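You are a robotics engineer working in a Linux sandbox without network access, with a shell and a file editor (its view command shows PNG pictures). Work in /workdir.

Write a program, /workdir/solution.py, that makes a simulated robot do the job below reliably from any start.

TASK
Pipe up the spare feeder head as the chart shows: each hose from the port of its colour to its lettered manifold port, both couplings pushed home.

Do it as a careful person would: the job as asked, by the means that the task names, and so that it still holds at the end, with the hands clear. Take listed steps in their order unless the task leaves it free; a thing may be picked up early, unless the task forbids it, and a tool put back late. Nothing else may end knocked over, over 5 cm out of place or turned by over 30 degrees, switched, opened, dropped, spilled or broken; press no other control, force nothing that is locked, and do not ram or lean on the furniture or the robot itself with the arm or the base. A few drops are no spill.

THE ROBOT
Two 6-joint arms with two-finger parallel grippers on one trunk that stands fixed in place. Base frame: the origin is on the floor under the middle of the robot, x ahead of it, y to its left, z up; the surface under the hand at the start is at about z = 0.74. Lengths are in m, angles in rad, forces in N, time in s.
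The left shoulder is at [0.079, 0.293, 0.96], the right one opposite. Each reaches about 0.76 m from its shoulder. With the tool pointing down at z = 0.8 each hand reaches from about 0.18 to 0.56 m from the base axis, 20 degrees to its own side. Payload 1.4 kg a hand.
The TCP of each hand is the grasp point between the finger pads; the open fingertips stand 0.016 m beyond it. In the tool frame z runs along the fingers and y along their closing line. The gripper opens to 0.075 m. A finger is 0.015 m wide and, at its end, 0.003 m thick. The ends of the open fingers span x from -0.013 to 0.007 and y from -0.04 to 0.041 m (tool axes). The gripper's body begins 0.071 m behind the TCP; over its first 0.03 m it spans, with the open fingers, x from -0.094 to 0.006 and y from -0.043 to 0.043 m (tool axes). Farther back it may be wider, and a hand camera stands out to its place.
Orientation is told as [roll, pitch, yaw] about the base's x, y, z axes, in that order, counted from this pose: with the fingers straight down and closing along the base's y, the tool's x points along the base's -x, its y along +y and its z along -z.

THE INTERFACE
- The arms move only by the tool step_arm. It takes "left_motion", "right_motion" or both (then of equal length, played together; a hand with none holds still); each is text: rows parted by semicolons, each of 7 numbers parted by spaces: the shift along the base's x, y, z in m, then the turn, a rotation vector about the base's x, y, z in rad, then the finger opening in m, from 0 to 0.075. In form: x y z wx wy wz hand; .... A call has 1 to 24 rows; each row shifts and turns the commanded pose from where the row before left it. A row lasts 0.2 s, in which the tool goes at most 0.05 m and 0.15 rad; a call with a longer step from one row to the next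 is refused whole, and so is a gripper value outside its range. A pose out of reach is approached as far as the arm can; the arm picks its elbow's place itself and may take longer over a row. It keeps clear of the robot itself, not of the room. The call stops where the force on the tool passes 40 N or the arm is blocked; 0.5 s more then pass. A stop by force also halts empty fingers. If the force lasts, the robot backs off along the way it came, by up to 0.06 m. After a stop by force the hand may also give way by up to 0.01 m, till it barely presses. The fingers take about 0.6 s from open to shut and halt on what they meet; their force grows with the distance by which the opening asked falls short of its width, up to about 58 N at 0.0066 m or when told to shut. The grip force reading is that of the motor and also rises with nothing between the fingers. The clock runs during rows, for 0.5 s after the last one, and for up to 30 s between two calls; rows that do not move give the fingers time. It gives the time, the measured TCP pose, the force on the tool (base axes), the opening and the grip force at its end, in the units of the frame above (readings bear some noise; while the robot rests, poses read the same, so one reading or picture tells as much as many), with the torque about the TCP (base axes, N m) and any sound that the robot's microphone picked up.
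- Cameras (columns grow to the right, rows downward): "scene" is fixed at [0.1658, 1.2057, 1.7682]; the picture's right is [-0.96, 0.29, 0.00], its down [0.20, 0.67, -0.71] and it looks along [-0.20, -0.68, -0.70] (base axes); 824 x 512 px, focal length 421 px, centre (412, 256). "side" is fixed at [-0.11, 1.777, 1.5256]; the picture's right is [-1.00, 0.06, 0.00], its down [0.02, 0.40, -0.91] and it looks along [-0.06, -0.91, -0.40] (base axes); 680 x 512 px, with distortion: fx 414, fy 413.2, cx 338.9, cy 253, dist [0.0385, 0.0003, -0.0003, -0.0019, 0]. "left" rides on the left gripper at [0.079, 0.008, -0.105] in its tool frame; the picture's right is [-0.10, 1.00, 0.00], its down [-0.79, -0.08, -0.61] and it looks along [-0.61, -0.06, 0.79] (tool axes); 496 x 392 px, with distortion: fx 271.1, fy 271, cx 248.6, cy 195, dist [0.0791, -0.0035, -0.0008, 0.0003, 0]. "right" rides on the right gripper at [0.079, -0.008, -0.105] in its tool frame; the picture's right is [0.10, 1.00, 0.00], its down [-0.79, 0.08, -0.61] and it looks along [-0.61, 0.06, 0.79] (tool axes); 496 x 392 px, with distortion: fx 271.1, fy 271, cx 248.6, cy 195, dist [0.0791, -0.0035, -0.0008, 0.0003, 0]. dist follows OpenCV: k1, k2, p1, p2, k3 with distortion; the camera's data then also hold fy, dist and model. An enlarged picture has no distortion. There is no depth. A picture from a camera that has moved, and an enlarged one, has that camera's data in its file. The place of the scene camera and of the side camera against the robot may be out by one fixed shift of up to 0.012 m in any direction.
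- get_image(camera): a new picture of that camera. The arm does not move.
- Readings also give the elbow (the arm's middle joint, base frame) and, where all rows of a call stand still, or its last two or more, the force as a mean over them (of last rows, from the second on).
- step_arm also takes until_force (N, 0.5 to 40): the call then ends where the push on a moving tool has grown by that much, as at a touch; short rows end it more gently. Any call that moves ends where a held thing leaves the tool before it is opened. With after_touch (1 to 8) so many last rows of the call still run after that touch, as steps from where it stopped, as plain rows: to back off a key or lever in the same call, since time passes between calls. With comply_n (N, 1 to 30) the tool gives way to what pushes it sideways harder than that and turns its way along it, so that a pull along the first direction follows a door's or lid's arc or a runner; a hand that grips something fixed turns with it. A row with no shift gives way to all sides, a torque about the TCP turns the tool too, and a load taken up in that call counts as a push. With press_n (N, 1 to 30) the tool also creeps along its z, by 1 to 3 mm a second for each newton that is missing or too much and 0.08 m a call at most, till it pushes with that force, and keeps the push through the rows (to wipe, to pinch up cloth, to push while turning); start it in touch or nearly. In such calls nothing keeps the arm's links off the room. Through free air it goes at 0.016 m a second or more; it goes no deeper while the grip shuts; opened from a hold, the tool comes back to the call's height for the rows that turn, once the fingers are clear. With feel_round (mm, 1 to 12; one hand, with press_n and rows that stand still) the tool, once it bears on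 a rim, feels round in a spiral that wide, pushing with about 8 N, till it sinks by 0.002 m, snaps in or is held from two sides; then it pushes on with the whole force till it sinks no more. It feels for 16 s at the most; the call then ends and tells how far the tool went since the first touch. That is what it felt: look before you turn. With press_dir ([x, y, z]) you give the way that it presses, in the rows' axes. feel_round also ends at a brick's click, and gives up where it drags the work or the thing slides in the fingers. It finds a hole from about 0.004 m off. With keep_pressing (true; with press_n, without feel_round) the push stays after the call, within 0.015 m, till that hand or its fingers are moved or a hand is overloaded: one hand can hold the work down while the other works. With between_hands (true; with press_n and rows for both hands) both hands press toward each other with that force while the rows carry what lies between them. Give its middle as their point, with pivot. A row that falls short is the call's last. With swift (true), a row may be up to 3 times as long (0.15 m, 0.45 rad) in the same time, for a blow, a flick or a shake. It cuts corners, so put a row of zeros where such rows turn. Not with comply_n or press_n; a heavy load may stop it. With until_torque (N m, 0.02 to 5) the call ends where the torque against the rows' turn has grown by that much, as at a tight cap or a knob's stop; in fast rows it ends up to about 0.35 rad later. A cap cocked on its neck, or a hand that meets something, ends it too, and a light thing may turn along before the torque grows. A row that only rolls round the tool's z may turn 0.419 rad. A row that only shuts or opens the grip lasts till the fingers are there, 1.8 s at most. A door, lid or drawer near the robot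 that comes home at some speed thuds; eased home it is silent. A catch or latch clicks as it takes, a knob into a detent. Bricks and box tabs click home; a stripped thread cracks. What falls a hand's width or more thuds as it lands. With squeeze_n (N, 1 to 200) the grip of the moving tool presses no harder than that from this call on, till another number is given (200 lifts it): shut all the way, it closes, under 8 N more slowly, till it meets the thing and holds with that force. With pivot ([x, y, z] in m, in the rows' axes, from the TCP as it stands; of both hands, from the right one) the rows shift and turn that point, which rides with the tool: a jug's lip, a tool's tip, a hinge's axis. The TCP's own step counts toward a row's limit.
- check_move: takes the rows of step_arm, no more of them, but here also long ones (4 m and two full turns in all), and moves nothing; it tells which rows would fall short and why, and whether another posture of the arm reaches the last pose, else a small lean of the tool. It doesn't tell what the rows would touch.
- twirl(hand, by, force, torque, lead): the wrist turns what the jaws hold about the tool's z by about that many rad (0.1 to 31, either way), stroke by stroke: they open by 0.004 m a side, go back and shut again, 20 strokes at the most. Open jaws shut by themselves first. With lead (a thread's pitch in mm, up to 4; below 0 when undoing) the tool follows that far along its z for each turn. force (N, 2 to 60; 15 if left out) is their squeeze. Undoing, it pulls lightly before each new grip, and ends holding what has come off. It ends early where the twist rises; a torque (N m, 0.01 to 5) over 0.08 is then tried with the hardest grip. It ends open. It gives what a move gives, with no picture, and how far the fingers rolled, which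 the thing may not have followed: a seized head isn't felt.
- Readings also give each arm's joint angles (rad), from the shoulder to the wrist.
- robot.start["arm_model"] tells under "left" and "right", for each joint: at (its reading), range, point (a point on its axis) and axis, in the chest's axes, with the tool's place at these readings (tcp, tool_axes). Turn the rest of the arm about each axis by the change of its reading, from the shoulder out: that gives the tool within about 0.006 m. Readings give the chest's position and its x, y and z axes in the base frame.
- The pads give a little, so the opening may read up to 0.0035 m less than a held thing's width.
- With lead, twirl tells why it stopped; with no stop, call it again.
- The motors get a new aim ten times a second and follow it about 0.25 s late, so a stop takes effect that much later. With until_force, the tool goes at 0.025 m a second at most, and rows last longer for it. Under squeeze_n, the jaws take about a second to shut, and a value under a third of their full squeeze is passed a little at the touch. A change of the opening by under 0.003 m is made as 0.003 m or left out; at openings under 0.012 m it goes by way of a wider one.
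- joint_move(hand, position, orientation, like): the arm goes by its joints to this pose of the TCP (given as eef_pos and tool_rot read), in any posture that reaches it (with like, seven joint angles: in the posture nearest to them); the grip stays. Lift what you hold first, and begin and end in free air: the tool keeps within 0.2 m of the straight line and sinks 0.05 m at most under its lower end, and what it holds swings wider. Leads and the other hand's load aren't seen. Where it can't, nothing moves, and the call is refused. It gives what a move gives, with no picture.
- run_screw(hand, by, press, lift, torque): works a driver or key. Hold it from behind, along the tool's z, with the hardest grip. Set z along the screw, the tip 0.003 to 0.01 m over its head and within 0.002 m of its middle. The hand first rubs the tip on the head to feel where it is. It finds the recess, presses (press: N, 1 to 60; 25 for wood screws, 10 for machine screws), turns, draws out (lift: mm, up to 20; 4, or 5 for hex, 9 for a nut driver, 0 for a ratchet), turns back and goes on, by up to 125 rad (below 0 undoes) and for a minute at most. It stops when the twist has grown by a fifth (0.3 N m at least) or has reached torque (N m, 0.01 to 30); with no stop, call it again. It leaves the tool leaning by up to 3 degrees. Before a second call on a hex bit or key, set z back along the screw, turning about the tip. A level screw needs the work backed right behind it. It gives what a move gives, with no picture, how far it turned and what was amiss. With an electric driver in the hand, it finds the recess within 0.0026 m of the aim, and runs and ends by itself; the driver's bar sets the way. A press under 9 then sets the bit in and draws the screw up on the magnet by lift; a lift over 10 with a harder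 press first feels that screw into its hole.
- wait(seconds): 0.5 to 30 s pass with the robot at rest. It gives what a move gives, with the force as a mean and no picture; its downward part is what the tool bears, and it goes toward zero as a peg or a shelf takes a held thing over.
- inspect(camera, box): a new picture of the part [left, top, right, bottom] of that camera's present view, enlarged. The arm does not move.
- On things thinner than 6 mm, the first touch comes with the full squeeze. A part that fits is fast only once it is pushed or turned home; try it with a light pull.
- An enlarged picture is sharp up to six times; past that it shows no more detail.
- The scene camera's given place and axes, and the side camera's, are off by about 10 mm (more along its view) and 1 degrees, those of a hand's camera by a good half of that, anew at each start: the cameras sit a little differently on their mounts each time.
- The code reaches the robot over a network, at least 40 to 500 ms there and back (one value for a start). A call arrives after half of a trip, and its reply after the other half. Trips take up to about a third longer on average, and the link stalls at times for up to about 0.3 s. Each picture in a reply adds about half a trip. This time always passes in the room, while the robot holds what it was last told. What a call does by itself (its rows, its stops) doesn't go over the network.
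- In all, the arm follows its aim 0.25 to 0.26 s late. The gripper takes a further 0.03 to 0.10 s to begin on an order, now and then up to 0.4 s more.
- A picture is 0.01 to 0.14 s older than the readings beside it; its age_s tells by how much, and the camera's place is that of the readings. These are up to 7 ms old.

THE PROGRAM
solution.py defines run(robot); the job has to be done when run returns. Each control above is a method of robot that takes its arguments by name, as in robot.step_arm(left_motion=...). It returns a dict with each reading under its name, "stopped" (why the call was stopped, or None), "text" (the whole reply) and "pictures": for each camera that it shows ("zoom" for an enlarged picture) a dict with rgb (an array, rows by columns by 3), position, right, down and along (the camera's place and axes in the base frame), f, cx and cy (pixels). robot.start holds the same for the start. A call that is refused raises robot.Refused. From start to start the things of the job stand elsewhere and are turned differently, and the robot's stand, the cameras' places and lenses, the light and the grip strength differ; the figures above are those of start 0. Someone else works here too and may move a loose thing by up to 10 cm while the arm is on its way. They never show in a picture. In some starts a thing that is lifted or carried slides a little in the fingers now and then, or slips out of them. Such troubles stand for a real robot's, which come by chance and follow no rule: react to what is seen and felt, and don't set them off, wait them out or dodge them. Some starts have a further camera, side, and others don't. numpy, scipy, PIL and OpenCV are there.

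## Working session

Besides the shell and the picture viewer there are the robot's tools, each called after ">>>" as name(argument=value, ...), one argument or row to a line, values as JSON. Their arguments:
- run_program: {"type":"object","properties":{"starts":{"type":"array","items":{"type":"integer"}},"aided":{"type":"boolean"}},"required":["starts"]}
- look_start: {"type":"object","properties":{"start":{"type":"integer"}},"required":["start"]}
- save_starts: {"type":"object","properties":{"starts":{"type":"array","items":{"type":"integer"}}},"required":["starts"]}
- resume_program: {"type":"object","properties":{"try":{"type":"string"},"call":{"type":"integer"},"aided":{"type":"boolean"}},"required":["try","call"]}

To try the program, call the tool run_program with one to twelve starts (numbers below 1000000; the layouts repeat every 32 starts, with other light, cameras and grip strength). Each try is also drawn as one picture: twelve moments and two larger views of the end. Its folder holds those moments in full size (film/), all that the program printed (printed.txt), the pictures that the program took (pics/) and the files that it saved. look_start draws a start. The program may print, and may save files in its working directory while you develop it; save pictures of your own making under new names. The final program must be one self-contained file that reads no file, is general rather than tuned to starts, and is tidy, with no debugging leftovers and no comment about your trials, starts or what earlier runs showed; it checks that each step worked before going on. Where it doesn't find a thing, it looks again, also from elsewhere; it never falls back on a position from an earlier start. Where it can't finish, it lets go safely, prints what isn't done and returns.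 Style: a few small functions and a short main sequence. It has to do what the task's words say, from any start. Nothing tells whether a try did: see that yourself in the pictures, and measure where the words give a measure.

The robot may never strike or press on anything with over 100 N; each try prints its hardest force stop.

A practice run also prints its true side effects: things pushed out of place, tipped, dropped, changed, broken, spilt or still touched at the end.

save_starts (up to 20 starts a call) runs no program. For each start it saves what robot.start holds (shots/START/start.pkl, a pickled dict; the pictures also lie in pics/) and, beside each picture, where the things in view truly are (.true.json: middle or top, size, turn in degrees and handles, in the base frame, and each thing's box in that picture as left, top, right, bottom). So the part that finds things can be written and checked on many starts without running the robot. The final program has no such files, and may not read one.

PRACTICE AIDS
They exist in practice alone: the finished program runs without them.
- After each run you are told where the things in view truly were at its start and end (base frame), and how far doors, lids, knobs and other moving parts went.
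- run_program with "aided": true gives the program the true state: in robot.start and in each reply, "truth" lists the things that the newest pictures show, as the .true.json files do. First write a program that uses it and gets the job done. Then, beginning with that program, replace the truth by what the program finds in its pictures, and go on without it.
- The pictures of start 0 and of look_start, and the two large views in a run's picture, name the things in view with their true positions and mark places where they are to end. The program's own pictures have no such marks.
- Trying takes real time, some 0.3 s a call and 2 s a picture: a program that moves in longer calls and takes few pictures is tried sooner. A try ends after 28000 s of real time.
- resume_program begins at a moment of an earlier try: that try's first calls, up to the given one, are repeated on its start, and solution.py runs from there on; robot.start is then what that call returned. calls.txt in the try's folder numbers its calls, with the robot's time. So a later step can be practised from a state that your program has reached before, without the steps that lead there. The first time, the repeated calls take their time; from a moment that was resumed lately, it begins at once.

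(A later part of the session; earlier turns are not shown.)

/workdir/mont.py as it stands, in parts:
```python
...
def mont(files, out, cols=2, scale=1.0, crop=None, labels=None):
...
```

>>> run_program(
  starts=[83,84,85,86,87,88,89,90,91,92,93,94],
)

```text
start 83: the program ran to its end; ended at 1210 s after 570 calls; force stops 0; side effects: none; picture: runs/044_start83/film.png
truly, at the start (base frame, m): green hose middle [0.521, 0.469, 0.744]; green coupling middle [0.612, 0.558, 0.748], turned -60.0 degrees; green coupling middle [0.643, 0.506, 0.748], turned -60.0 degrees; red hose middle [0.482, 0.374, 0.761]; red coupling middle [0.594, 0.422, 0.749], turned -78.0 degrees; red coupling middle [0.607, 0.363, 0.749], turned -77.0 degrees; blue hose middle [0.596, 0.218, 0.744]; blue coupling middle [0.642, 0.1, 0.748], turned -172.0 degrees; blue coupling middle [0.583, 0.091, 0.748], turned -172.0 degrees; yellow hose middle [0.417, -0.115, 0.744]; yellow coupling middle [0.525, -0.182, 0.748], turned -108.0 degrees; white hose middle [0.491, -0.248, 0.744]; white coupling middle [0.603, -0.186, 0.748], turned -75.0 degrees; white coupling middle [0.618, -0.244, 0.748], turned -75.0 degrees; end cone middle [0.483, -0.605, 0.751], turned -90.0 degrees; tension nut middle [0.558, -0.605, 0.748], turned -90.0 degrees
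truly, at the end (base frame, m): green hose middle [0.344, 0.038, 0.766]; green coupling middle [0.467, 0.082, 0.78], turned -90.0 degrees; green coupling middle [0.467, -0.013, 0.78], turned -90.0 degrees; red hose middle [0.357, 0.144, 0.763]; red coupling middle [0.467, 0.262, 0.78], turned -89.0 degrees; red coupling middle [0.467, 0.033, 0.78], turned -90.0 degrees; blue hose middle [0.356, 0.058, 0.764]; blue coupling middle [0.467, -0.057, 0.78], turned -90.0 degrees; yellow hose middle [0.346, 0.286, 0.764]; yellow coupling middle [0.467, 0.357, 0.78], turned -89.0 degrees; yellow coupling middle [0.467, 0.217, 0.78], turned -90.0 degrees; white hose middle [0.351, 0.22, 0.761]; white coupling middle [0.467, 0.312, 0.78], turned -89.0 degrees; white coupling middle [0.467, 0.127, 0.78], turned -90.0 degrees; jogger pad middle [0.323, 0.685, 0.751], turned 0.0 degrees; thumb nut middle [0.388, 0.646, 0.748], turned -90.0 degrees
All five hoses are piped up.

start 84: the program ran to its end; ended at 1280 s after 583 calls; force stops 0; side effects: yellow hose a on the floor; yellow hose b on the floor; picture: runs/044_start84/film.png
truly, at the start (base frame, m): green hose middle [0.388, 0.595, 0.744]; green coupling middle [0.514, 0.564, 0.748], turned -123.0 degrees; green coupling middle [0.482, 0.513, 0.748], turned -123.0 degrees; red hose middle [0.489, 0.394, 0.744]; red coupling middle [0.586, 0.431, 0.748], turned -58.0 degrees; red coupling middle [0.618, 0.38, 0.748], turned -58.0 degrees; blue hose middle [0.595, 0.14, 0.744]; blue coupling middle [0.651, 0.032, 0.748], turned -158.0 degrees; blue coupling middle [0.595, 0.009, 0.748], turned -158.0 degrees; yellow hose middle [0.509, -0.099, 0.778]; yellow coupling middle [0.621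, -0.078, 0.75], turned -109.0 degrees; yellow coupling middle [0.613, -0.15, 0.751], turned -111.0 degrees; white hose middle [0.407, -0.221, 0.744]; white coupling middle [0.534, -0.225, 0.748], turned -106.0 degrees; white coupling middle [0.518, -0.283, 0.748], turned -106.0 degrees; end cone middle [0.483, -0.605, 0.751], turned -90.0 degrees
truly, at the end (base frame, m): green hose middle [0.345, 0.026, 0.765]; green coupling middle [0.467, 0.082, 0.78], turned -90.0 degrees; green coupling middle [0.467, -0.012, 0.78], turned -90.0 degrees; red hose middle [0.373, 0.129, 0.766]; red coupling middle [0.467, 0.033, 0.779], turned 88.0 degrees; red coupling middle [0.466, 0.263, 0.78], turned 90.0 degrees; blue hose middle [0.356, 0.064, 0.766]; blue coupling middle [0.467, 0.172, 0.78], turned -89.0 degrees; blue coupling middle [0.467, -0.057, 0.78], turned -91.0 degrees; yellow hose middle [0.032, 0.504, 0.029]; yellow coupling middle [0.152, 0.584, 0.013], turned -78.0 degrees; white hose middle [0.35, 0.219, 0.764]; white coupling middle [0.467, 0.312, 0.78], turned -89.0 degrees; white coupling middle [0.467, 0.128, 0.78], turned -90.0 degrees; jogger pad middle [0.323, 0.685, 0.751], turned 0.0 degrees; thumb nut middle [0.388, 0.645, 0.748], turned -87.0 degrees
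Not done: the hoses yellow

start 85: the program ran to its end; ended at 1440 s after 592 calls; force stops 0; side effects: none; picture: runs/044_start85/film.png
truly, at the start (base frame, m): green hose middle [0.328, 0.552, 0.744]; green coupling middle [0.445, 0.604, 0.748], turned -80.0 degrees; green coupling middle [0.455, 0.545, 0.748], turned -80.0 degrees; red hose middle [0.327, 0.461, 0.744]; red coupling middle [0.453, 0.482, 0.748], turned -95.0 degrees; red coupling middle [0.448, 0.422, 0.748], turned -94.0 degrees; blue hose middle [0.59, 0.115, 0.744]; blue coupling middle [0.647, 0.013, 0.748], turned -150.0 degrees; blue coupling middle [0.595, -0.018, 0.748], turned -150.0 degrees; yellow hose middle [0.455, -0.146, 0.744]; yellow coupling middle [0.581, -0.121, 0.748], turned -92.0 degrees; yellow coupling middle [0.578, -0.181, 0.748], turned -92.0 degrees; white hose middle [0.312, -0.257, 0.744]; white coupling middle [0.429, -0.206, 0.748], turned -80.0 degrees; white coupling middle [0.44, -0.265, 0.748], turned -80.0 degrees; end cone middle [0.483, -0.605, 0.751], turned -90.0 degrees
truly, at the end (base frame, m): green hose middle [0.345, 0.036, 0.764]; green coupling middle [0.467, 0.082, 0.78], turned -90.0 degrees; green coupling middle [0.467, -0.012, 0.78], turned -90.0 degrees; red hose middle [0.357, 0.148, 0.761]; red coupling middle [0.467, 0.262, 0.78], turned -89.0 degrees; red coupling middle [0.467, 0.033, 0.78], turned -90.0 degrees; blue hose middle [0.358, 0.05, 0.766]; blue coupling middle [0.467, -0.057, 0.78], turned 90.0 degrees; blue coupling middle [0.467, 0.172, 0.78], turned 90.0 degrees; yellow hose middle [0.347, 0.287, 0.762]; yellow coupling middle [0.467, 0.357, 0.78], turned -90.0 degrees; yellow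 coupling middle [0.467, 0.218, 0.78], turned -90.0 degrees; white hose middle [0.351, 0.22, 0.762]; white coupling middle [0.467, 0.312, 0.78], turned -89.0 degrees; white coupling middle [0.467, 0.127, 0.78], turned -90.0 degrees; jogger pad middle [0.323, 0.685, 0.751], turned 0.0 degrees
All five hoses are piped up.

start 86: the program ran to its end; ended at 1168 s after 484 calls; force stops 0; side effects: none; picture: runs/044_start86/film.png
truly, at the start (base frame, m): green hose middle [0.571, 0.575, 0.744]; green coupling middle [0.7, 0.552, 0.748], turned -123.0 degrees; green coupling middle [0.668, 0.502, 0.748], turned -123.0 degrees; red hose middle [0.513, 0.398, 0.749]; red coupling middle [0.611, 0.374, 0.749], turned -87.0 degrees; red coupling middle [0.612, 0.311, 0.749], turned -90.0 degrees; blue hose middle [0.613, 0.239, 0.744]; blue coupling middle [0.661, 0.121, 0.748], turned -172.0 degrees; blue coupling middle [0.602, 0.112, 0.748], turned -172.0 degrees; yellow hose middle [0.535, -0.129, 0.744]; yellow coupling middle [0.635, -0.044, 0.748], turned -62.0 degrees; yellow coupling middle [0.653, -0.095, 0.748], turned -58.0 degrees; white hose middle [0.607, -0.277, 0.746]; white coupling middle [0.714, -0.216, 0.748], turned 127.0 degrees; white coupling middle [0.722, -0.247, 0.751], turned 96.0 degrees; jogger pad middle [0.323, 0.685, 0.751], turned 0.0 degrees
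truly, at the end (base frame, m): green hose middle [0.346, 0.02, 0.763]; green coupling middle [0.467, 0.082, 0.78], turned -90.0 degrees; green coupling middle [0.467, -0.013, 0.78], turned -90.0 degrees; red hose middle [0.372, 0.166, 0.763]; red coupling middle [0.467, 0.262, 0.78], turned -89.0 degrees; red coupling middle [0.467, 0.032, 0.78], turned -90.0 degrees; blue hose middle [0.356, 0.058, 0.764]; blue coupling middle [0.467, 0.172, 0.78], turned -90.0 degrees; blue coupling middle [0.467, -0.057, 0.78], turned -90.0 degrees; yellow hose middle [0.347, 0.286, 0.763]; yellow coupling middle [0.467, 0.357, 0.78], turned -90.0 degrees; yellow coupling middle [0.467, 0.217, 0.78], turned -90.0 degrees; white hose middle [0.351, 0.219, 0.764]; white coupling middle [0.467, 0.128, 0.78], turned 90.0 degrees; white coupling middle [0.467, 0.312, 0.78], turned 91.0 degrees; jogger pad middle [0.323, 0.685, 0.751], turned 0.0 degrees
All five hoses are piped up.

start 87: the program ran to its end; ended at 1096 s after 493 calls; force stops 0; side effects: none; picture: runs/044_start87/film.png
truly, at the start (base frame, m): green hose middle [0.474, 0.445, 0.744]; green coupling middle [0.563, 0.535, 0.748], turned -59.0 degrees; green coupling middle [0.595, 0.484, 0.748], turned -58.0 degrees; red hose middle [0.344, 0.368, 0.745]; red coupling middle [0.458, 0.433, 0.749], turned -74.0 degrees; red coupling middle [0.472, 0.355, 0.748], turned -81.0 degrees; blue hose middle [0.62, 0.097, 0.744]; blue coupling middle [0.655, -0.026, 0.748], turned -178.0 degrees; blue coupling middle [0.595, -0.028, 0.748], turned -178.0 degrees; yellow hose middle [0.496, -0.225, 0.747]; yellow coupling middle [0.614, -0.174, 0.748], turned -85.0 degrees; yellow coupling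 middle [0.619, -0.234, 0.748], turned -85.0 degrees; white hose middle [0.382, -0.22, 0.744]; white coupling middle [0.507, -0.193, 0.748], turned -92.0 degrees; white coupling middle [0.505, -0.253, 0.748], turned -92.0 degrees; jogger pad middle [0.323, 0.635, 0.751], turned 0.0 degrees
truly, at the end (base frame, m): green hose middle [0.355, -0.021, 0.763]; green coupling middle [0.467, 0.033, 0.78], turned -90.0 degrees; green coupling middle [0.467, -0.062, 0.78], turned 80.0 degrees; red hose middle [0.356, 0.099, 0.761]; red coupling middle [0.467, 0.212, 0.78], turned -89.0 degrees; red coupling middle [0.467, -0.017, 0.78], turned -90.0 degrees; blue hose middle [0.356, 0.007, 0.764]; blue coupling middle [0.467, 0.122, 0.78], turned -89.0 degrees; blue coupling middle [0.467, -0.107, 0.78], turned -90.0 degrees; yellow hose middle [0.347, 0.231, 0.764]; yellow coupling middle [0.467, 0.308, 0.78], turned -90.0 degrees; yellow coupling middle [0.467, 0.168, 0.78], turned -90.0 degrees; white hose middle [0.351, 0.17, 0.761]; white coupling middle [0.467, 0.263, 0.78], turned -90.0 degrees; white coupling middle [0.467, 0.078, 0.78], turned -90.0 degrees; jogger pad middle [0.323, 0.635, 0.751], turned 0.0 degrees
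All five hoses are piped up.

start 88: the program ran to its end; ended at 1218 s after 545 calls; force stops 0; side effects: none; picture: runs/044_start88/film.png
truly, at the start (base frame, m): green hose middle [0.353, 0.561, 0.744]; green coupling middle [0.482, 0.534, 0.748], turned -126.0 degrees; green coupling middle [0.447, 0.485, 0.748], turned -126.0 degrees; red hose middle [0.531, 0.355, 0.747]; red coupling middle [0.639, 0.3, 0.748], turned -122.0 degrees; red coupling middle [0.607, 0.249, 0.748], turned -122.0 degrees; blue hose middle [0.697, 0.208, 0.767]; blue coupling middle [0.668, 0.087, 0.749], turned 150.0 degrees; blue coupling middle [0.616, 0.117, 0.749], turned 150.0 degrees; yellow hose middle [0.508, -0.201, 0.744]; yellow coupling middle [0.626, -0.151, 0.748], turned -80.0 degrees; yellow coupling middle [0.636, -0.21, 0.748], turned -80.0 degrees; white hose middle [0.4, -0.361, 0.744]; white coupling middle [0.494, -0.275, 0.748], turned -61.0 degrees; white coupling middle [0.523, -0.327, 0.748], turned -61.0 degrees; end cone middle [0.483, -0.655, 0.751], turned -90.0 degrees
truly, at the end (base frame, m): green hose middle [0.345, -0.029, 0.769]; green coupling middle [0.467, 0.033, 0.78], turned -91.0 degrees; green coupling middle [0.467, -0.062, 0.78], turned -90.0 degrees; red hose middle [0.358, 0.107, 0.762]; red coupling middle [0.467, 0.212, 0.78], turned -89.0 degrees; red coupling middle [0.467, -0.017, 0.78], turned -90.0 degrees; blue hose middle [0.356, 0.007, 0.768]; blue coupling middle [0.467, 0.122, 0.78], turned -90.0 degrees; blue coupling middle [0.467, -0.107, 0.78], turned -91.0 degrees; yellow hose middle [0.347, 0.237, 0.762]; yellow coupling middle [0.467, 0.307, 0.78], turned -90.0 degrees;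 yellow coupling middle [0.467, 0.167, 0.78], turned -90.0 degrees; white hose middle [0.35, 0.17, 0.762]; white coupling middle [0.467, 0.262, 0.78], turned -89.0 degrees; white coupling middle [0.467, 0.078, 0.78], turned -90.0 degrees; jogger pad middle [0.323, 0.635, 0.751], turned 0.0 degrees
All five hoses are piped up.

start 89: the program ran to its end; ended at 1252 s after 582 calls; force stops 0; side effects: none; picture: runs/044_start89/film.png
truly, at the start (base frame, m): green hose middle [0.479, 0.444, 0.744]; green coupling middle [0.572, 0.532, 0.748], turned -61.0 degrees; green coupling middle [0.602, 0.479, 0.748], turned -60.0 degrees; red hose middle [0.362, 0.444, 0.745]; red coupling middle [0.496, 0.453, 0.749], turned -100.0 degrees; red coupling middle [0.462, 0.358, 0.748], turned -115.0 degrees; blue hose middle [0.619, 0.245, 0.744]; blue coupling middle [0.645, 0.12, 0.748], turned 178.0 degrees; blue coupling middle [0.585, 0.122, 0.748], turned 178.0 degrees; yellow hose middle [0.338, -0.155, 0.744]; yellow coupling middle [0.466, -0.153, 0.748], turned -103.0 degrees; yellow coupling middle [0.452, -0.211, 0.748], turned -103.0 degrees; white hose middle [0.533, -0.326, 0.744]; white coupling middle [0.638, -0.254, 0.748], turned -69.0 degrees; white coupling middle [0.66, -0.31, 0.748], turned -69.0 degrees; end cone middle [0.483, -0.655, 0.751], turned -90.0 degrees
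truly, at the end (base frame, m): green hose middle [0.345, -0.016, 0.763]; green coupling middle [0.467, 0.032, 0.78], turned -90.0 degrees; green coupling middle [0.467, -0.063, 0.78], turned -90.0 degrees; red hose middle [0.361, 0.079, 0.76]; red coupling middle [0.467, 0.212, 0.78], turned -89.0 degrees; red coupling middle [0.467, -0.018, 0.78], turned -90.0 degrees; blue hose middle [0.361, 0.026, 0.765]; blue coupling middle [0.467, 0.123, 0.78], turned -90.0 degrees; blue coupling middle [0.467, -0.107, 0.78], turned -91.0 degrees; yellow hose middle [0.346, 0.238, 0.763]; yellow coupling middle [0.467, 0.307, 0.78], turned -90.0 degrees; yellow coupling middle [0.467, 0.167, 0.78], turned -90.0 degrees; white hose middle [0.351, 0.169, 0.761]; white coupling middle [0.467, 0.262, 0.78], turned -90.0 degrees; white coupling middle [0.467, 0.077, 0.78], turned -90.0 degrees; jogger pad middle [0.323, 0.635, 0.751], turned 0.0 degrees
All five hoses are piped up.

start 90: the program ran to its end; ended at 131 s after 54 calls; force stops 0; side effects: none; picture: runs/044_start90/film.png
truly, at the start (base frame, m): green hose middle [0.594, 0.549, 0.75]; green coupling middle [0.715, 0.582, 0.748], turned -87.0 degrees; green coupling middle [0.718, 0.522, 0.748], turned -87.0 degrees; red hose middle [0.46, 0.619, 0.744]; red coupling middle [0.584, 0.59, 0.748], turned -117.0 degrees; red coupling middle [0.557, 0.537, 0.748], turned -117.0 degrees; blue hose middle [0.649, 0.253, 0.744]; blue coupling middle [0.696, 0.134, 0.748], turned -172.0 degrees; blue coupling middle [0.636, 0.126, 0.748], turned -172.0 degrees; yellow hose middle [0.518, -0.011, 0.744]; yellow coupling middle [0.645, 0.014, 0.748], turned -95.0 degrees; yellow coupling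 middle [0.64, -0.046, 0.748], turned -95.0 degrees; white hose middle [0.408, -0.117, 0.744]; white coupling middle [0.535, -0.108, 0.748], turned -100.0 degrees; white coupling middle [0.525, -0.167, 0.748], turned -100.0 degrees; end cone middle [0.533, -0.505, 0.751], turned -90.0 degrees
truly, at the end (base frame, m): green hose middle [0.594, 0.549, 0.75]; green coupling middle [0.715, 0.582, 0.748], turned -87.0 degrees; green coupling middle [0.718, 0.522, 0.748], turned -87.0 degrees; red hose middle [0.46, 0.619, 0.744]; red coupling middle [0.584, 0.59, 0.748], turned -117.0 degrees; red coupling middle [0.557, 0.537, 0.748], turned -117.0 degrees; blue hose middle [0.649, 0.253, 0.744]; blue coupling middle [0.696, 0.134, 0.748], turned -172.0 degrees; blue coupling middle [0.636, 0.126, 0.748], turned -172.0 degrees; yellow hose middle [0.518, -0.011, 0.744]; yellow coupling middle [0.645, 0.014, 0.748], turned -95.0 degrees; yellow coupling middle [0.64, -0.046, 0.748], turned -95.0 degrees; white hose middle [0.408, -0.117, 0.744]; white coupling middle [0.535, -0.108, 0.748], turned -100.0 degrees; white coupling middle [0.525, -0.167, 0.748], turned -100.0 degrees; end cone middle [0.533, -0.505, 0.751], turned -90.0 degrees
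Stopped: the chart can't be read
Not done: the hoses red, yellow, green, blue, white

start 91: the program ran to its end; ended at 1177 s after 515 calls; force stops 0; side effects: none; picture: runs/044_start91/film.png
truly, at the start (base frame, m): green hose middle [0.472, 0.478, 0.744]; green coupling middle [0.593, 0.525, 0.748], turned -82.0 degrees; green coupling middle [0.597, 0.464, 0.748], turned -82.0 degrees; red hose middle [0.333, 0.463, 0.746]; red coupling middle [0.459, 0.424, 0.749], turned -120.0 degrees; red coupling middle [0.411, 0.361, 0.748], turned -128.0 degrees; blue hose middle [0.605, 0.124, 0.744]; blue coupling middle [0.643, 0.002, 0.748], turned -176.0 degrees; blue coupling middle [0.583, -0.002, 0.748], turned -176.0 degrees; yellow hose middle [0.441, -0.189, 0.744]; yellow coupling middle [0.568, -0.176, 0.748], turned -98.0 degrees; yellow coupling middle [0.56, -0.235, 0.748], turned -98.0 degrees; white hose middle [0.432, -0.316, 0.744]; white coupling middle [0.556, -0.284, 0.748], turned -89.0 degrees; white coupling middle [0.556, -0.344, 0.748], turned -89.0 degrees; end cone middle [0.483, -0.655, 0.751], turned -90.0 degrees
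truly, at the end (base frame, m): green hose middle [0.345, -0.014, 0.762]; green coupling middle [0.467, 0.033, 0.78], turned -90.0 degrees; green coupling middle [0.467, -0.063, 0.78], turned -90.0 degrees; red hose middle [0.357, 0.099, 0.76]; red coupling middle [0.467, 0.212, 0.78], turned -90.0 degrees; red coupling middle [0.467, -0.017, 0.78], turned -91.0 degrees; blue hose middle [0.356, 0.008, 0.763]; blue coupling middle [0.467, 0.122, 0.78], turned -90.0 degrees; blue coupling middle [0.467, -0.107, 0.78], turned -90.0 degrees; yellow hose middle [0.347, 0.237, 0.762]; yellow coupling middle [0.467, 0.307, 0.78], turned -90.0 degrees; yellow coupling middle [0.467, 0.168, 0.78], turned -90.0 degrees; white hose middle [0.351, 0.17, 0.761]; white coupling middle [0.467, 0.262, 0.78], turned -90.0 degrees; white coupling middle [0.467, 0.078, 0.78], turned -90.0 degrees; jogger pad middle [0.323, 0.635, 0.751], turned 0.0 degrees
All five hoses are piped up.

start 92: the program ran to its end; ended at 1225 s after 583 calls; force stops 0; side effects: none; picture: runs/044_start92/film.png
truly, at the start (base frame, m): green hose middle [0.566, 0.482, 0.744]; green coupling middle [0.658, 0.57, 0.748], turned -60.0 degrees; green coupling middle [0.688, 0.518, 0.748], turned -60.0 degrees; red hose middle [0.495, 0.43, 0.748]; red coupling middle [0.617, 0.408, 0.748], turned -108.0 degrees; red coupling middle [0.598, 0.351, 0.749], turned -108.0 degrees; blue hose middle [0.645, 0.243, 0.744]; blue coupling middle [0.644, 0.115, 0.748], turned 166.0 degrees; blue coupling middle [0.586, 0.13, 0.748], turned 166.0 degrees; yellow hose middle [0.397, -0.106, 0.745]; yellow coupling middle [0.525, -0.125, 0.748], turned -111.0 degrees; yellow coupling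 middle [0.495, -0.187, 0.749], turned -116.0 degrees; white hose middle [0.509, -0.188, 0.744]; white coupling middle [0.636, -0.203, 0.748], turned -111.0 degrees; white coupling middle [0.615, -0.26, 0.748], turned -111.0 degrees; jogger pad middle [0.323, 0.685, 0.751], turned 0.0 degrees
truly, at the end (base frame, m): green hose middle [0.345, 0.035, 0.764]; green coupling middle [0.467, 0.083, 0.78], turned -90.0 degrees; green coupling middle [0.467, -0.012, 0.78], turned -90.0 degrees; red hose middle [0.359, 0.135, 0.761]; red coupling middle [0.467, 0.262, 0.78], turned -88.0 degrees; red coupling middle [0.467, 0.032, 0.78], turned -89.0 degrees; blue hose middle [0.366, 0.07, 0.772]; blue coupling middle [0.467, 0.173, 0.78], turned 91.0 degrees; blue coupling middle [0.467, -0.057, 0.78], turned 59.0 degrees; yellow hose middle [0.346, 0.287, 0.763]; yellow coupling middle [0.467, 0.357, 0.78], turned -89.0 degrees; yellow coupling middle [0.467, 0.218, 0.78], turned -90.0 degrees; white hose middle [0.35, 0.22, 0.763]; white coupling middle [0.467, 0.128, 0.78], turned -90.0 degrees; jogger pad middle [0.323, 0.685, 0.751], turned 0.0 degrees; thumb nut middle [0.388, 0.646, 0.748], turned -90.0 degrees
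All five hoses are piped up.

start 93: the program ran to its end; ended at 1341 s after 631 calls; force stops 0; side effects: none; picture: runs/044_start93/film.png
truly, at the start (base frame, m): green hose middle [0.556, 0.549, 0.744]; green coupling middle [0.684, 0.553, 0.748], turned -102.0 degrees; green coupling middle [0.671, 0.494, 0.748], turned -102.0 degrees; red hose middle [0.531, 0.466, 0.744]; red coupling middle [0.657, 0.446, 0.748], turned -113.0 degrees; red coupling middle [0.633, 0.39, 0.748], turned -113.0 degrees; blue hose middle [0.615, 0.184, 0.744]; blue coupling middle [0.639, 0.059, 0.748], turned 177.0 degrees; blue coupling middle [0.579, 0.062, 0.748], turned 177.0 degrees; yellow hose middle [0.526, -0.118, 0.749]; yellow coupling middle [0.599, -0.01, 0.749], turned -52.0 degrees; yellow coupling middle [0.636, -0.058, 0.748], turned -52.0 degrees; white hose middle [0.516, -0.172, 0.744]; white coupling middle [0.637, -0.132, 0.748], turned -86.0 degrees; white coupling middle [0.641, -0.192, 0.748], turned -86.0 degrees; jogger pad middle [0.323, 0.685, 0.751], turned 0.0 degrees
truly, at the end (base frame, m): green hose middle [0.345, 0.036, 0.763]; green coupling middle [0.467, 0.083, 0.78], turned -90.0 degrees; green coupling middle [0.467, -0.012, 0.78], turned -90.0 degrees; red hose middle [0.357, 0.149, 0.76]; red coupling middle [0.467, 0.262, 0.78], turned -89.0 degrees; red coupling middle [0.467, 0.033, 0.78], turned -91.0 degrees; blue hose middle [0.356, 0.057, 0.763]; blue coupling middle [0.467, 0.172, 0.78], turned -89.0 degrees; blue coupling middle [0.467, -0.057, 0.78], turned -90.0 degrees; yellow hose middle [0.347, 0.281, 0.767]; yellow coupling middle [0.467, 0.218, 0.78], turned -90.0 degrees; white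 hose middle [0.351, 0.22, 0.761]; white coupling middle [0.467, 0.312, 0.78], turned -89.0 degrees; white coupling middle [0.467, 0.128, 0.78], turned -90.0 degrees; jogger pad middle [0.323, 0.685, 0.751], turned 0.0 degrees; thumb nut middle [0.388, 0.646, 0.748], turned -90.0 degrees
All five hoses are piped up.

start 94: the program ran to its end; ended at 1128 s after 481 calls; force stops 0; side effects: none; picture: runs/044_start94/film.png
truly, at the start (base frame, m): green hose middle [0.539, 0.528, 0.749]; green coupling middle [0.649, 0.583, 0.748], turned -72.0 degrees; green coupling middle [0.668, 0.526, 0.748], turned -72.0 degrees; red hose middle [0.452, 0.614, 0.744]; red coupling middle [0.576, 0.587, 0.748], turned -116.0 degrees; red coupling middle [0.55, 0.533, 0.748], turned -116.0 degrees; blue hose middle [0.589, 0.272, 0.744]; blue coupling middle [0.652, 0.179, 0.748], turned -140.0 degrees; blue coupling middle [0.606, 0.141, 0.748], turned -141.0 degrees; yellow hose middle [0.527, 0.043, 0.77]; yellow coupling middle [0.645, 0.055, 0.749], turned -103.0 degrees; yellow coupling middle [0.639, -0.009, 0.751], turned -102.0 degrees; white hose middle [0.403, -0.097, 0.744]; white coupling middle [0.529, -0.115, 0.748], turned -112.0 degrees; white coupling middle [0.507, -0.171, 0.748], turned -112.0 degrees; end cone middle [0.483, -0.505, 0.751], turned -90.0 degrees
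truly, at the end (base frame, m): green hose middle [0.346, 0.146, 0.766]; green coupling middle [0.467, 0.183, 0.78], turned -90.0 degrees; green coupling middle [0.467, 0.088, 0.78], turned -90.0 degrees; red hose middle [0.357, 0.248, 0.761]; red coupling middle [0.467, 0.362, 0.78], turned -89.0 degrees; red coupling middle [0.467, 0.133, 0.78], turned -90.0 degrees; blue hose middle [0.358, 0.169, 0.765]; blue coupling middle [0.467, 0.272, 0.78], turned -89.0 degrees; blue coupling middle [0.467, 0.043, 0.78], turned -90.0 degrees; yellow hose middle [0.346, 0.397, 0.781]; yellow coupling middle [0.467, 0.457, 0.78], turned -90.0 degrees; yellow coupling middle [0.467, 0.317, 0.78], turned -90.0 degrees; white hose middle [0.35, 0.32, 0.762]; white coupling middle [0.467, 0.412, 0.78], turned -89.0 degrees; white coupling middle [0.467, 0.228, 0.78], turned -90.0 degrees; end cone middle [0.483, -0.505, 0.751], turned -90.0 degrees
All five hoses are piped up.
```

```bash
cd /workdir; ls runs/044_start90/pics | tr '\n' ' '; echo; ls runs/044_start84/pics | grep png | tr '\n' ' '; cat runs/044_start90/pics/$(ls runs/044_start90/pics | grep json | tail -1); cat mont.py
```

```text
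000_left.json 000_left.png 000_right.json 000_right.png 000_scene.json 000_scene.png 000_side.json 000_side.png 004_zoom.json 004_zoom.png 006_zoom.json 006_zoom.png 009_left.json 009_left.png 012_left.json 012_left.png 015_left.json 015_left.png 018_left.json 018_left.png 020_left.json 020_left.png 023_left.json 023_left.png 028_zoom.json 028_zoom.png 030_zoom.json 030_zoom.png 033_right.json 033_right.png 035_right.json 035_right.png 038_right.json 038_right.png 041_right.json 041_right.png 043_right.json 043_right.png 046_right.json 046_right.png 048_right.json 048_right.png 052_left.json 052_left.png 055_left.json 055_left.png 058_left.json 058_left.png 060_left.json 060_left.png 063_left.json 063_left.png 065_left.json 065_left.png 068_left.json 068_left.png 070_left.json 070_left.png 
000_left.png 000_right.png 000_scene.png 000_side.png 004_zoom.png 006_zoom.png 008_left.png 011_left.png 013_left.png 016_left.png 018_left.png 021_left.png 023_left.png 028_zoom.png 030_zoom.png 033_right.png 035_right.png 038_right.png 040_right.png 043_right.png 045_right.png 048_right.png 052_left.png 054_left.png 057_left.png 059_left.png 062_left.png 064_left.png 067_left.png 069_left.png 087_left.png 089_left.png 105_left.png 108_left.png 121_zoom.png 141_left.png 143_left.png 153_zoom.png 171_right.png 174_right.png 190_left.png 193_left.png 205_zoom.png 224_left.png 227_left.png 236_zoom.png 255_right.png 257_right.png 271_right.png 276_left.png 289_zoom.png 311_left.png 313_left.png 315_left.png 328_left.png 330_left.png 344_left.png 346_left.png 360_left.png 362_left.png 375_zoom.png 395_left.png 397_left.png 399_left.png 412_left.png 414_left.png 416_left.png 418_left.png 420_left.png 422_left.png 425_right.png 427_right.png 430_right.png 432_right.png 434_right.png 436_right.png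 439_left.png 441_left.png 455_left.png 457_left.png 468_zoom.png 488_left.png 490_left.png 492_left.png 501_zoom.png 518_left.png 520_left.png 533_zoom.png 553_left.png 555_left.png 564_zoom.png 583_right.png 585_right.png 588_left.png 591_right.png 595_left.png 597_left.png 599_left.png 601_left.png 604_right.png 606_right.png 608_right.png 610_right.png 612_right.png 614_right.png 617_left.png 620_right.png 624_left.png 626_left.png 628_left.png 630_left.png 633_right.png 635_right.png 637_right.png 639_right.png {"position": [0.4112, 0.1563, 0.9726], "right": [-0.2046, 0.9744, 0.0938], "down": [0.1209, -0.0699, 0.9902], "along": [0.9713, 0.2139, -0.1035], "f": 271.1, "cx": 248.6, "cy": 195.0, "fy": 271.0, "dist": [0.0791, -0.0035, -0.0008, 0.0003, 0], "model": "radial", "age_s": 0.047}import sys
from PIL import Image, ImageDraw
def mont(files, out, cols=2, scale=1.0, crop=None, labels=None):
    ims=[]
    for i,f in enumerate(files):
        im=Image.open(f).convert('RGB') if isinstance(f,str) else Image.fromarray(f)
        if crop: im=im.crop(crop)
        if scale!=1: im=im.resize((int(im.width*scale),int(im.height*scale)),Image.LANCZOS)
        ImageDraw.Draw(im).text((3,3),str(labels[i]) if labels else (f[-30:] if isinstance(f,str) else str(i)),fill=(255,0,255))
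        ims.append(im)
    w=max(i.width for i in ims);h=max(i.height for i in ims)
    rows=(len(ims)+cols-1)//cols
    M=Image.new('RGB',(w*cols,h*rows))
    for i,im in enumerate(ims): M.paste(im,((i%cols)*w,(i//cols)*h))
    M.save(out)
if __name__=='__main__':
    mont(sys.argv[4:],sys.argv[1],int(sys.argv[2]),float(sys.argv[3]))
```

View /workdir/runs/044_start84/film.png

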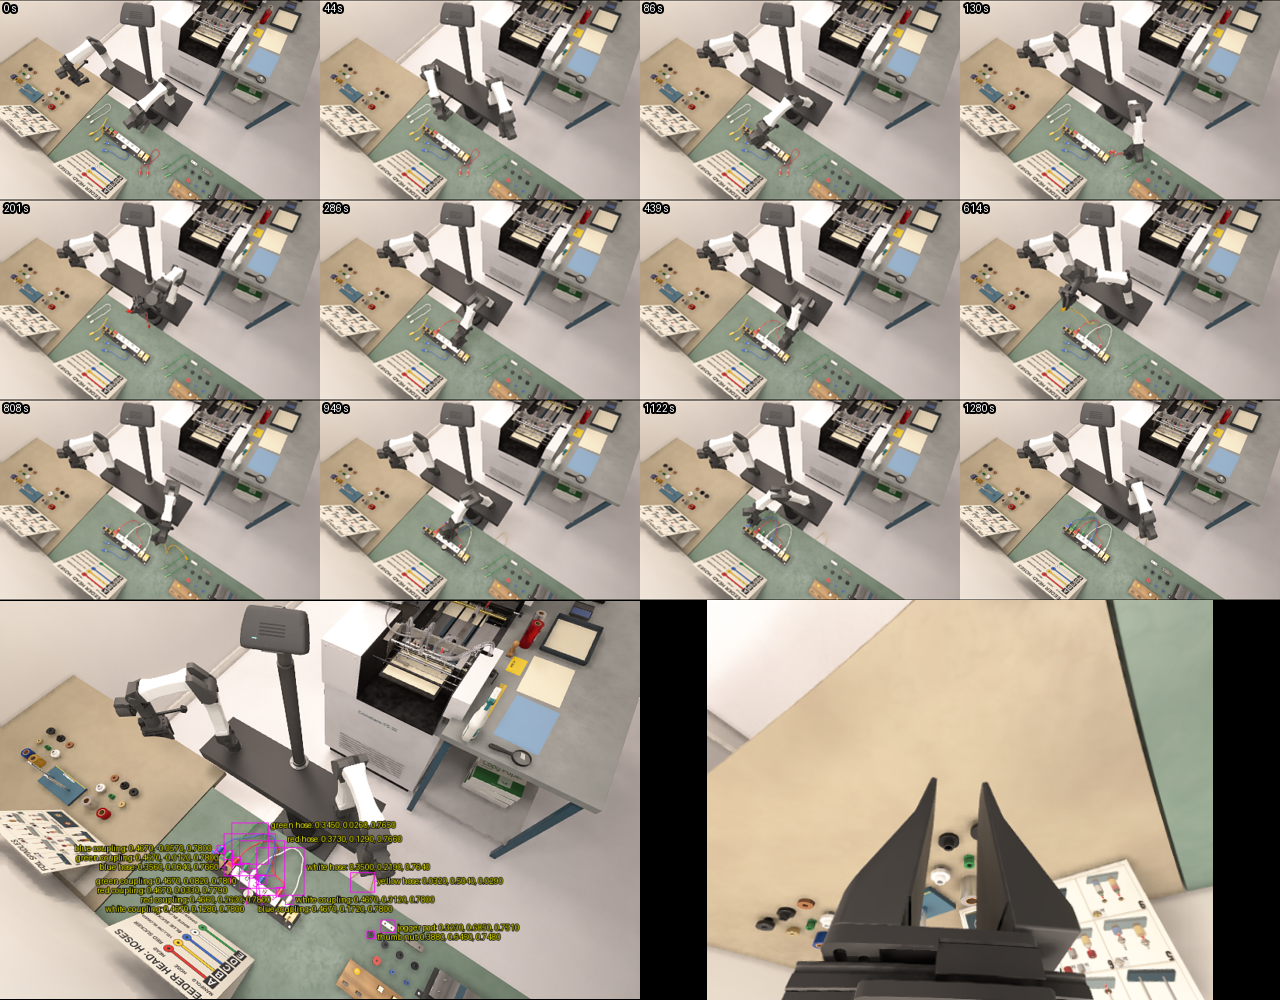

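```bash
cd /workdir && cat > mf.py <<'EOF'
import sys,glob,numpy as np
from PIL import Image
from mont import mont
I=[];Lb=[]
for a in sys.argv[3:]:
    r,c=a.split(':')
    for n in c.split(','):
        f=glob.glob('runs/%s/pics/%03d_*.png'%(r,int(n)))[0]
        I.append(np.array(Image.open(f).convert('RGB'))[::-1,::-1].copy());Lb.append(r.split('start')[-1]+':'+f.split('/')[-1][:-4])
mont(I,'v/a.png',int(sys.argv[1]),float(sys.argv[2]),labels=Lb)
EOF
python mf.py 4 0.75 044_start84:255,271,276,311,313,315,328,330,344,346,360,362,395,397,399,412,414,416,418,420; cp v/a.png v/b.png; python mf.py 3 1 044_start90:065,068,070; sed -n '225,400p' runs/044_start84/calls.txt | awk '{printf "%s:%s%s ", $1, $2, ($4=="step_arm"?"":"*")}'
```

```text
225:495.1 226:500.5 227:503.5 228:504.7 229:506.7 230:511.2 231:511.2* 232:516.1 233:521.5 234:522.7 235:522.8* 236:525.9 237:527.9 238:530.0 239:531.4 240:532.6 241:538.2 242:543.6 243:545.6 244:551.0 245:553.8 246:556.0 247:556.1* 248:559.5 249:561.7 250:563.5 251:565.1 252:566.7 253:567.5 254:568.3 255:569.3 256:570.3 257:571.2 258:572.2 259:573.0 260:573.9 261:574.6 262:575.6 263:577.4 264:579.2 265:581.1 266:583.1 267:586.1 268:586.2* 269:588.7 270:588.8* 271:592.2 272:592.3* 273:595.6 274:597.6 275:598.8 276:604.0 277:611.4 278:613.6 279:619.0 280:621.4 281:622.6 282:624.6 283:627.9 284:628.0* 285:631.6 286:631.7* 287:634.5 288:636.5 289:638.8 290:640.2 291:642.3 292:649.6 293:652.0 294:657.4 295:660.2 296:661.4 297:663.4 298:666.7 299:666.8* 300:670.9 301:671.0* 302:673.8 303:675.8 304:678.0 305:679.4 306:681.7 307:689.1 308:692.5 309:697.9 310:700.3 311:701.5 312:703.5 313:706.8 314:706.8* 315:711.9 316:711.9* 317:715.0 318:717.0 319:719.0 320:720.4 321:721.6 322:727.4 323:732.8 324:735.2 325:740.6 326:743.5 327:745.7 328:745.8*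 329:749.3 330:751.5 331:753.3 332:754.1 333:754.9 334:755.7 335:756.7 336:757.5 337:758.5 338:759.3 339:760.1 340:761.1 341:762.1 342:763.1 343:765.1 344:766.7 345:768.7 346:772.1 347:772.2* 348:774.7 349:774.8* 350:778.3 351:778.3* 352:781.8 353:783.8 354:785.0 355:790.2 356:798.8 357:803.0 358:808.4 359:810.8 360:812.0 361:814.0 362:817.6 363:817.7* 364:820.3 365:820.4* 366:823.8 367:823.9* 368:826.8 369:826.8* 370:830.7 371:830.8* 372:834.1 373:834.1* 374:839.2 375:843.1 376:843.1* 377:846.0 378:846.1* 379:851.2 380:851.3* 381:854.6 382:854.7* 383:858.3 384:858.4* 385:861.6 386:861.6* 387:865.6 388:870.3 389:870.4* 390:875.7 391:875.8* 392:878.8 393:881.0 394:882.9 395:884.3 396:886.4 397:889.4 398:890.4 399:895.8 400:901.2 
```

View /workdir/v/b.png

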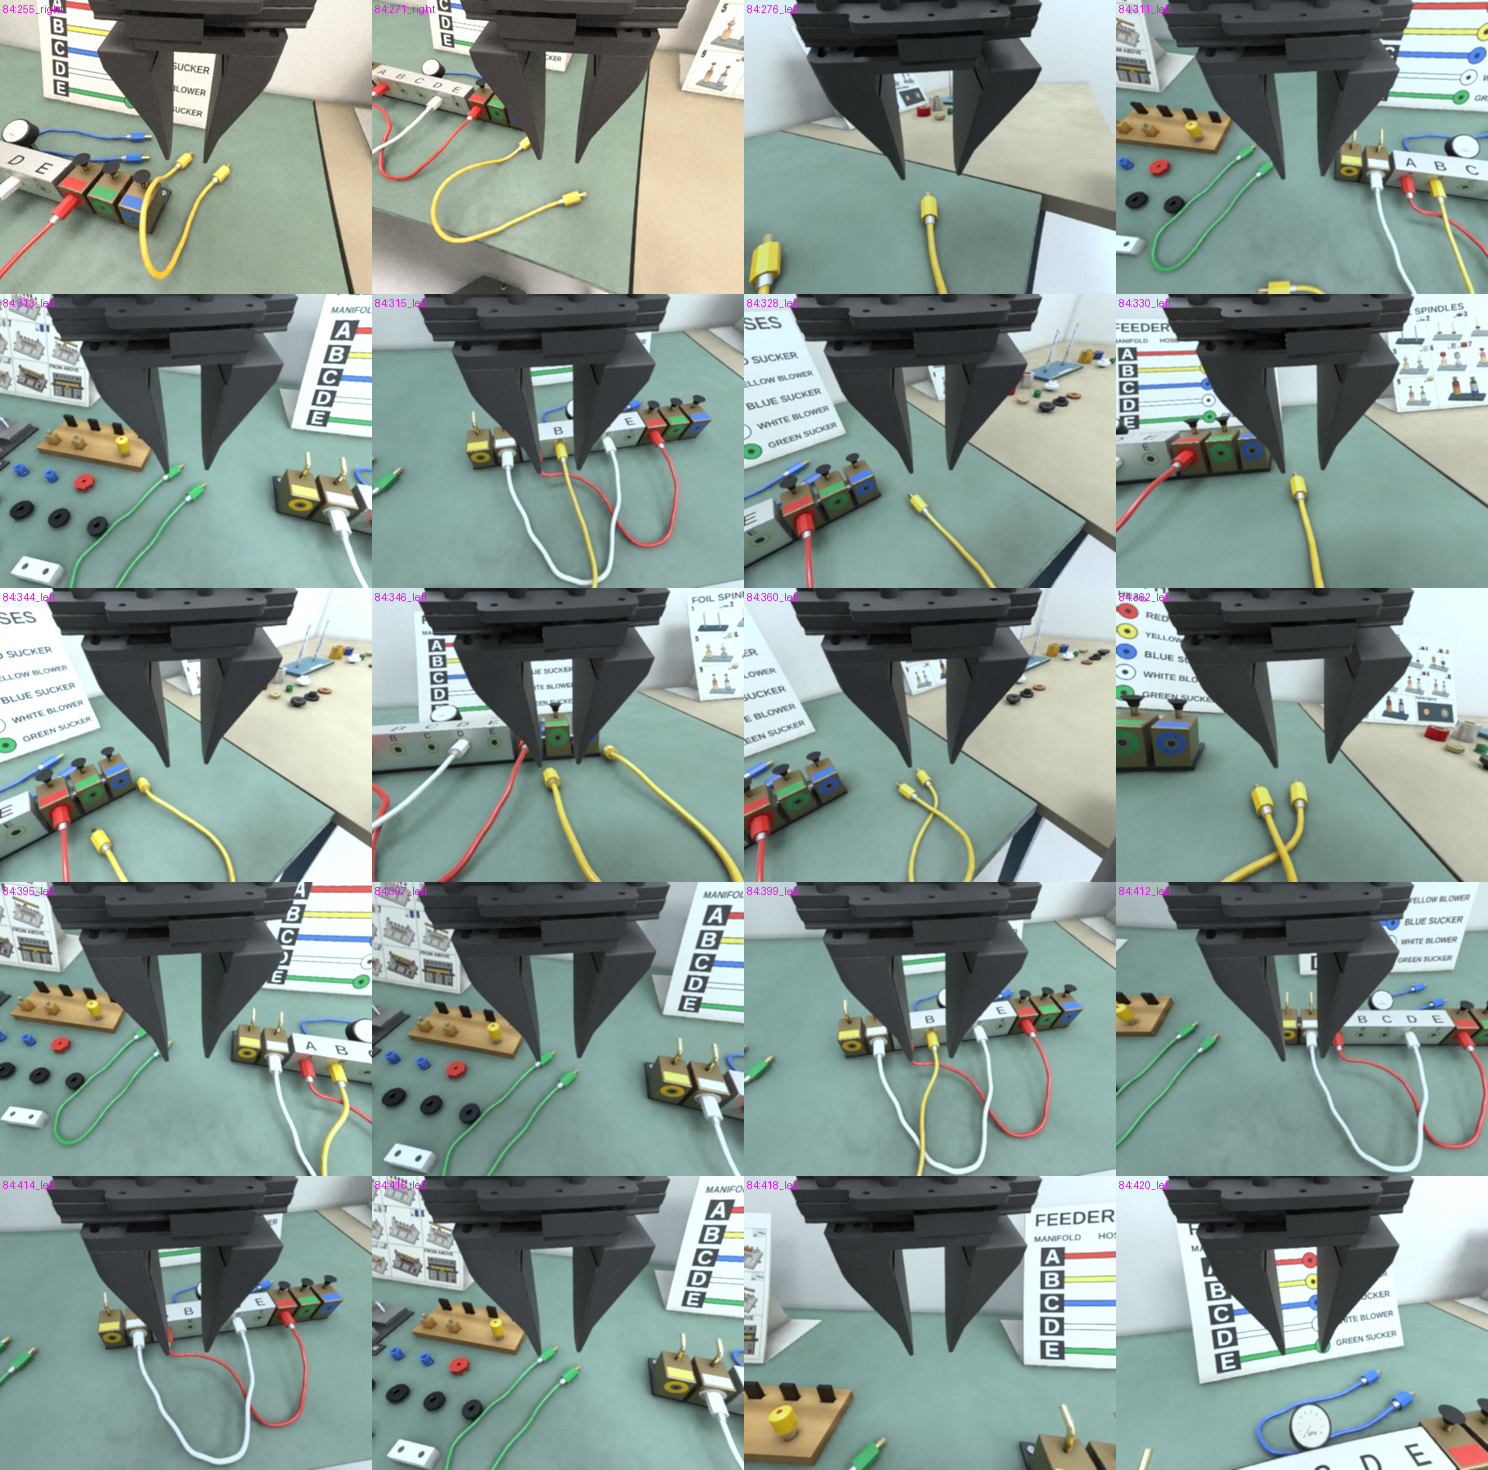

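View /workdir/v/a.png

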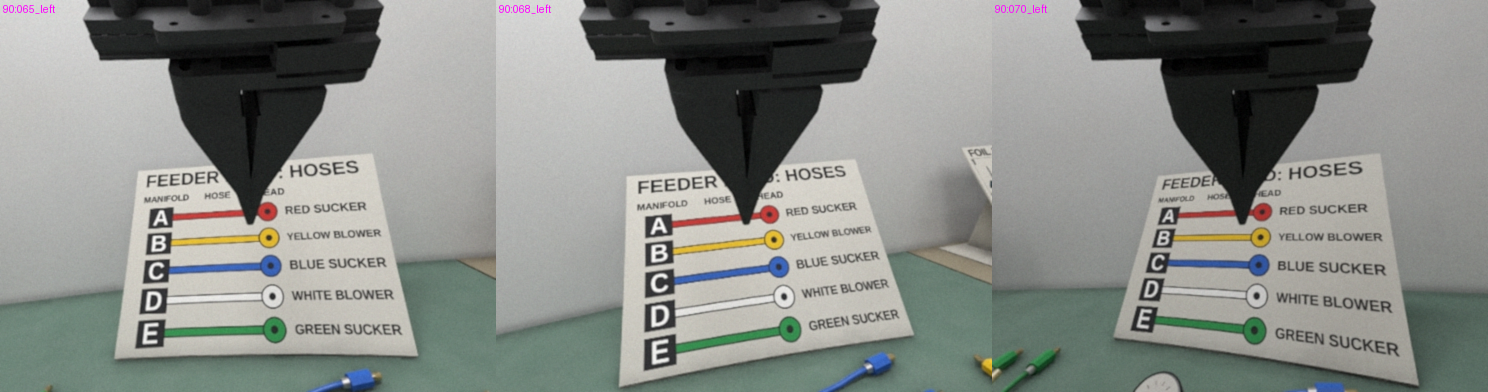

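```bash
cd /workdir && ls runs/044_start84/film/; python - <<'EOF'
from mont import mont
import glob
F=sorted(glob.glob('runs/044_start84/film/*'))
from PIL import Image
print([Image.open(f).size for f in F])
mont([F[0],F[7],F[8],F[9]],'v/a.png',2,2,crop=(180,200,580,480))
EOF
ls runs | grep -E "start(20|52|84)$"; for r in runs/033_start52; do python sm.py 033 | grep -A8 start52; done
```

```text
00_0s.png
01_44s.png
02_86s.png
03_130s.png
04_201s.png
05_286s.png
06_439s.png
07_614s.png
08_808s.png
09_949s.png
10_1122s.png
11_1280s.png
[(640, 400), (640, 400), (640, 400), (640, 400), (640, 400), (640, 400), (640, 400), (640, 400), (640, 400), (640, 400), (640, 400), (640, 400)]
031_start20
033_start52
044_start84
033_start52 
  R@51  l90v l72v l72~ l90v P.* P.*
  W@161  r25v l25v P/.* P.*
  Y@250  r25v P.* P.*
  B@326  l72v P.* P..*
  G@410  P.* P..*g
  S@491 0123456789  end@555 1803 cpu 73
033_start53 
  R@51  P.* P.*
```

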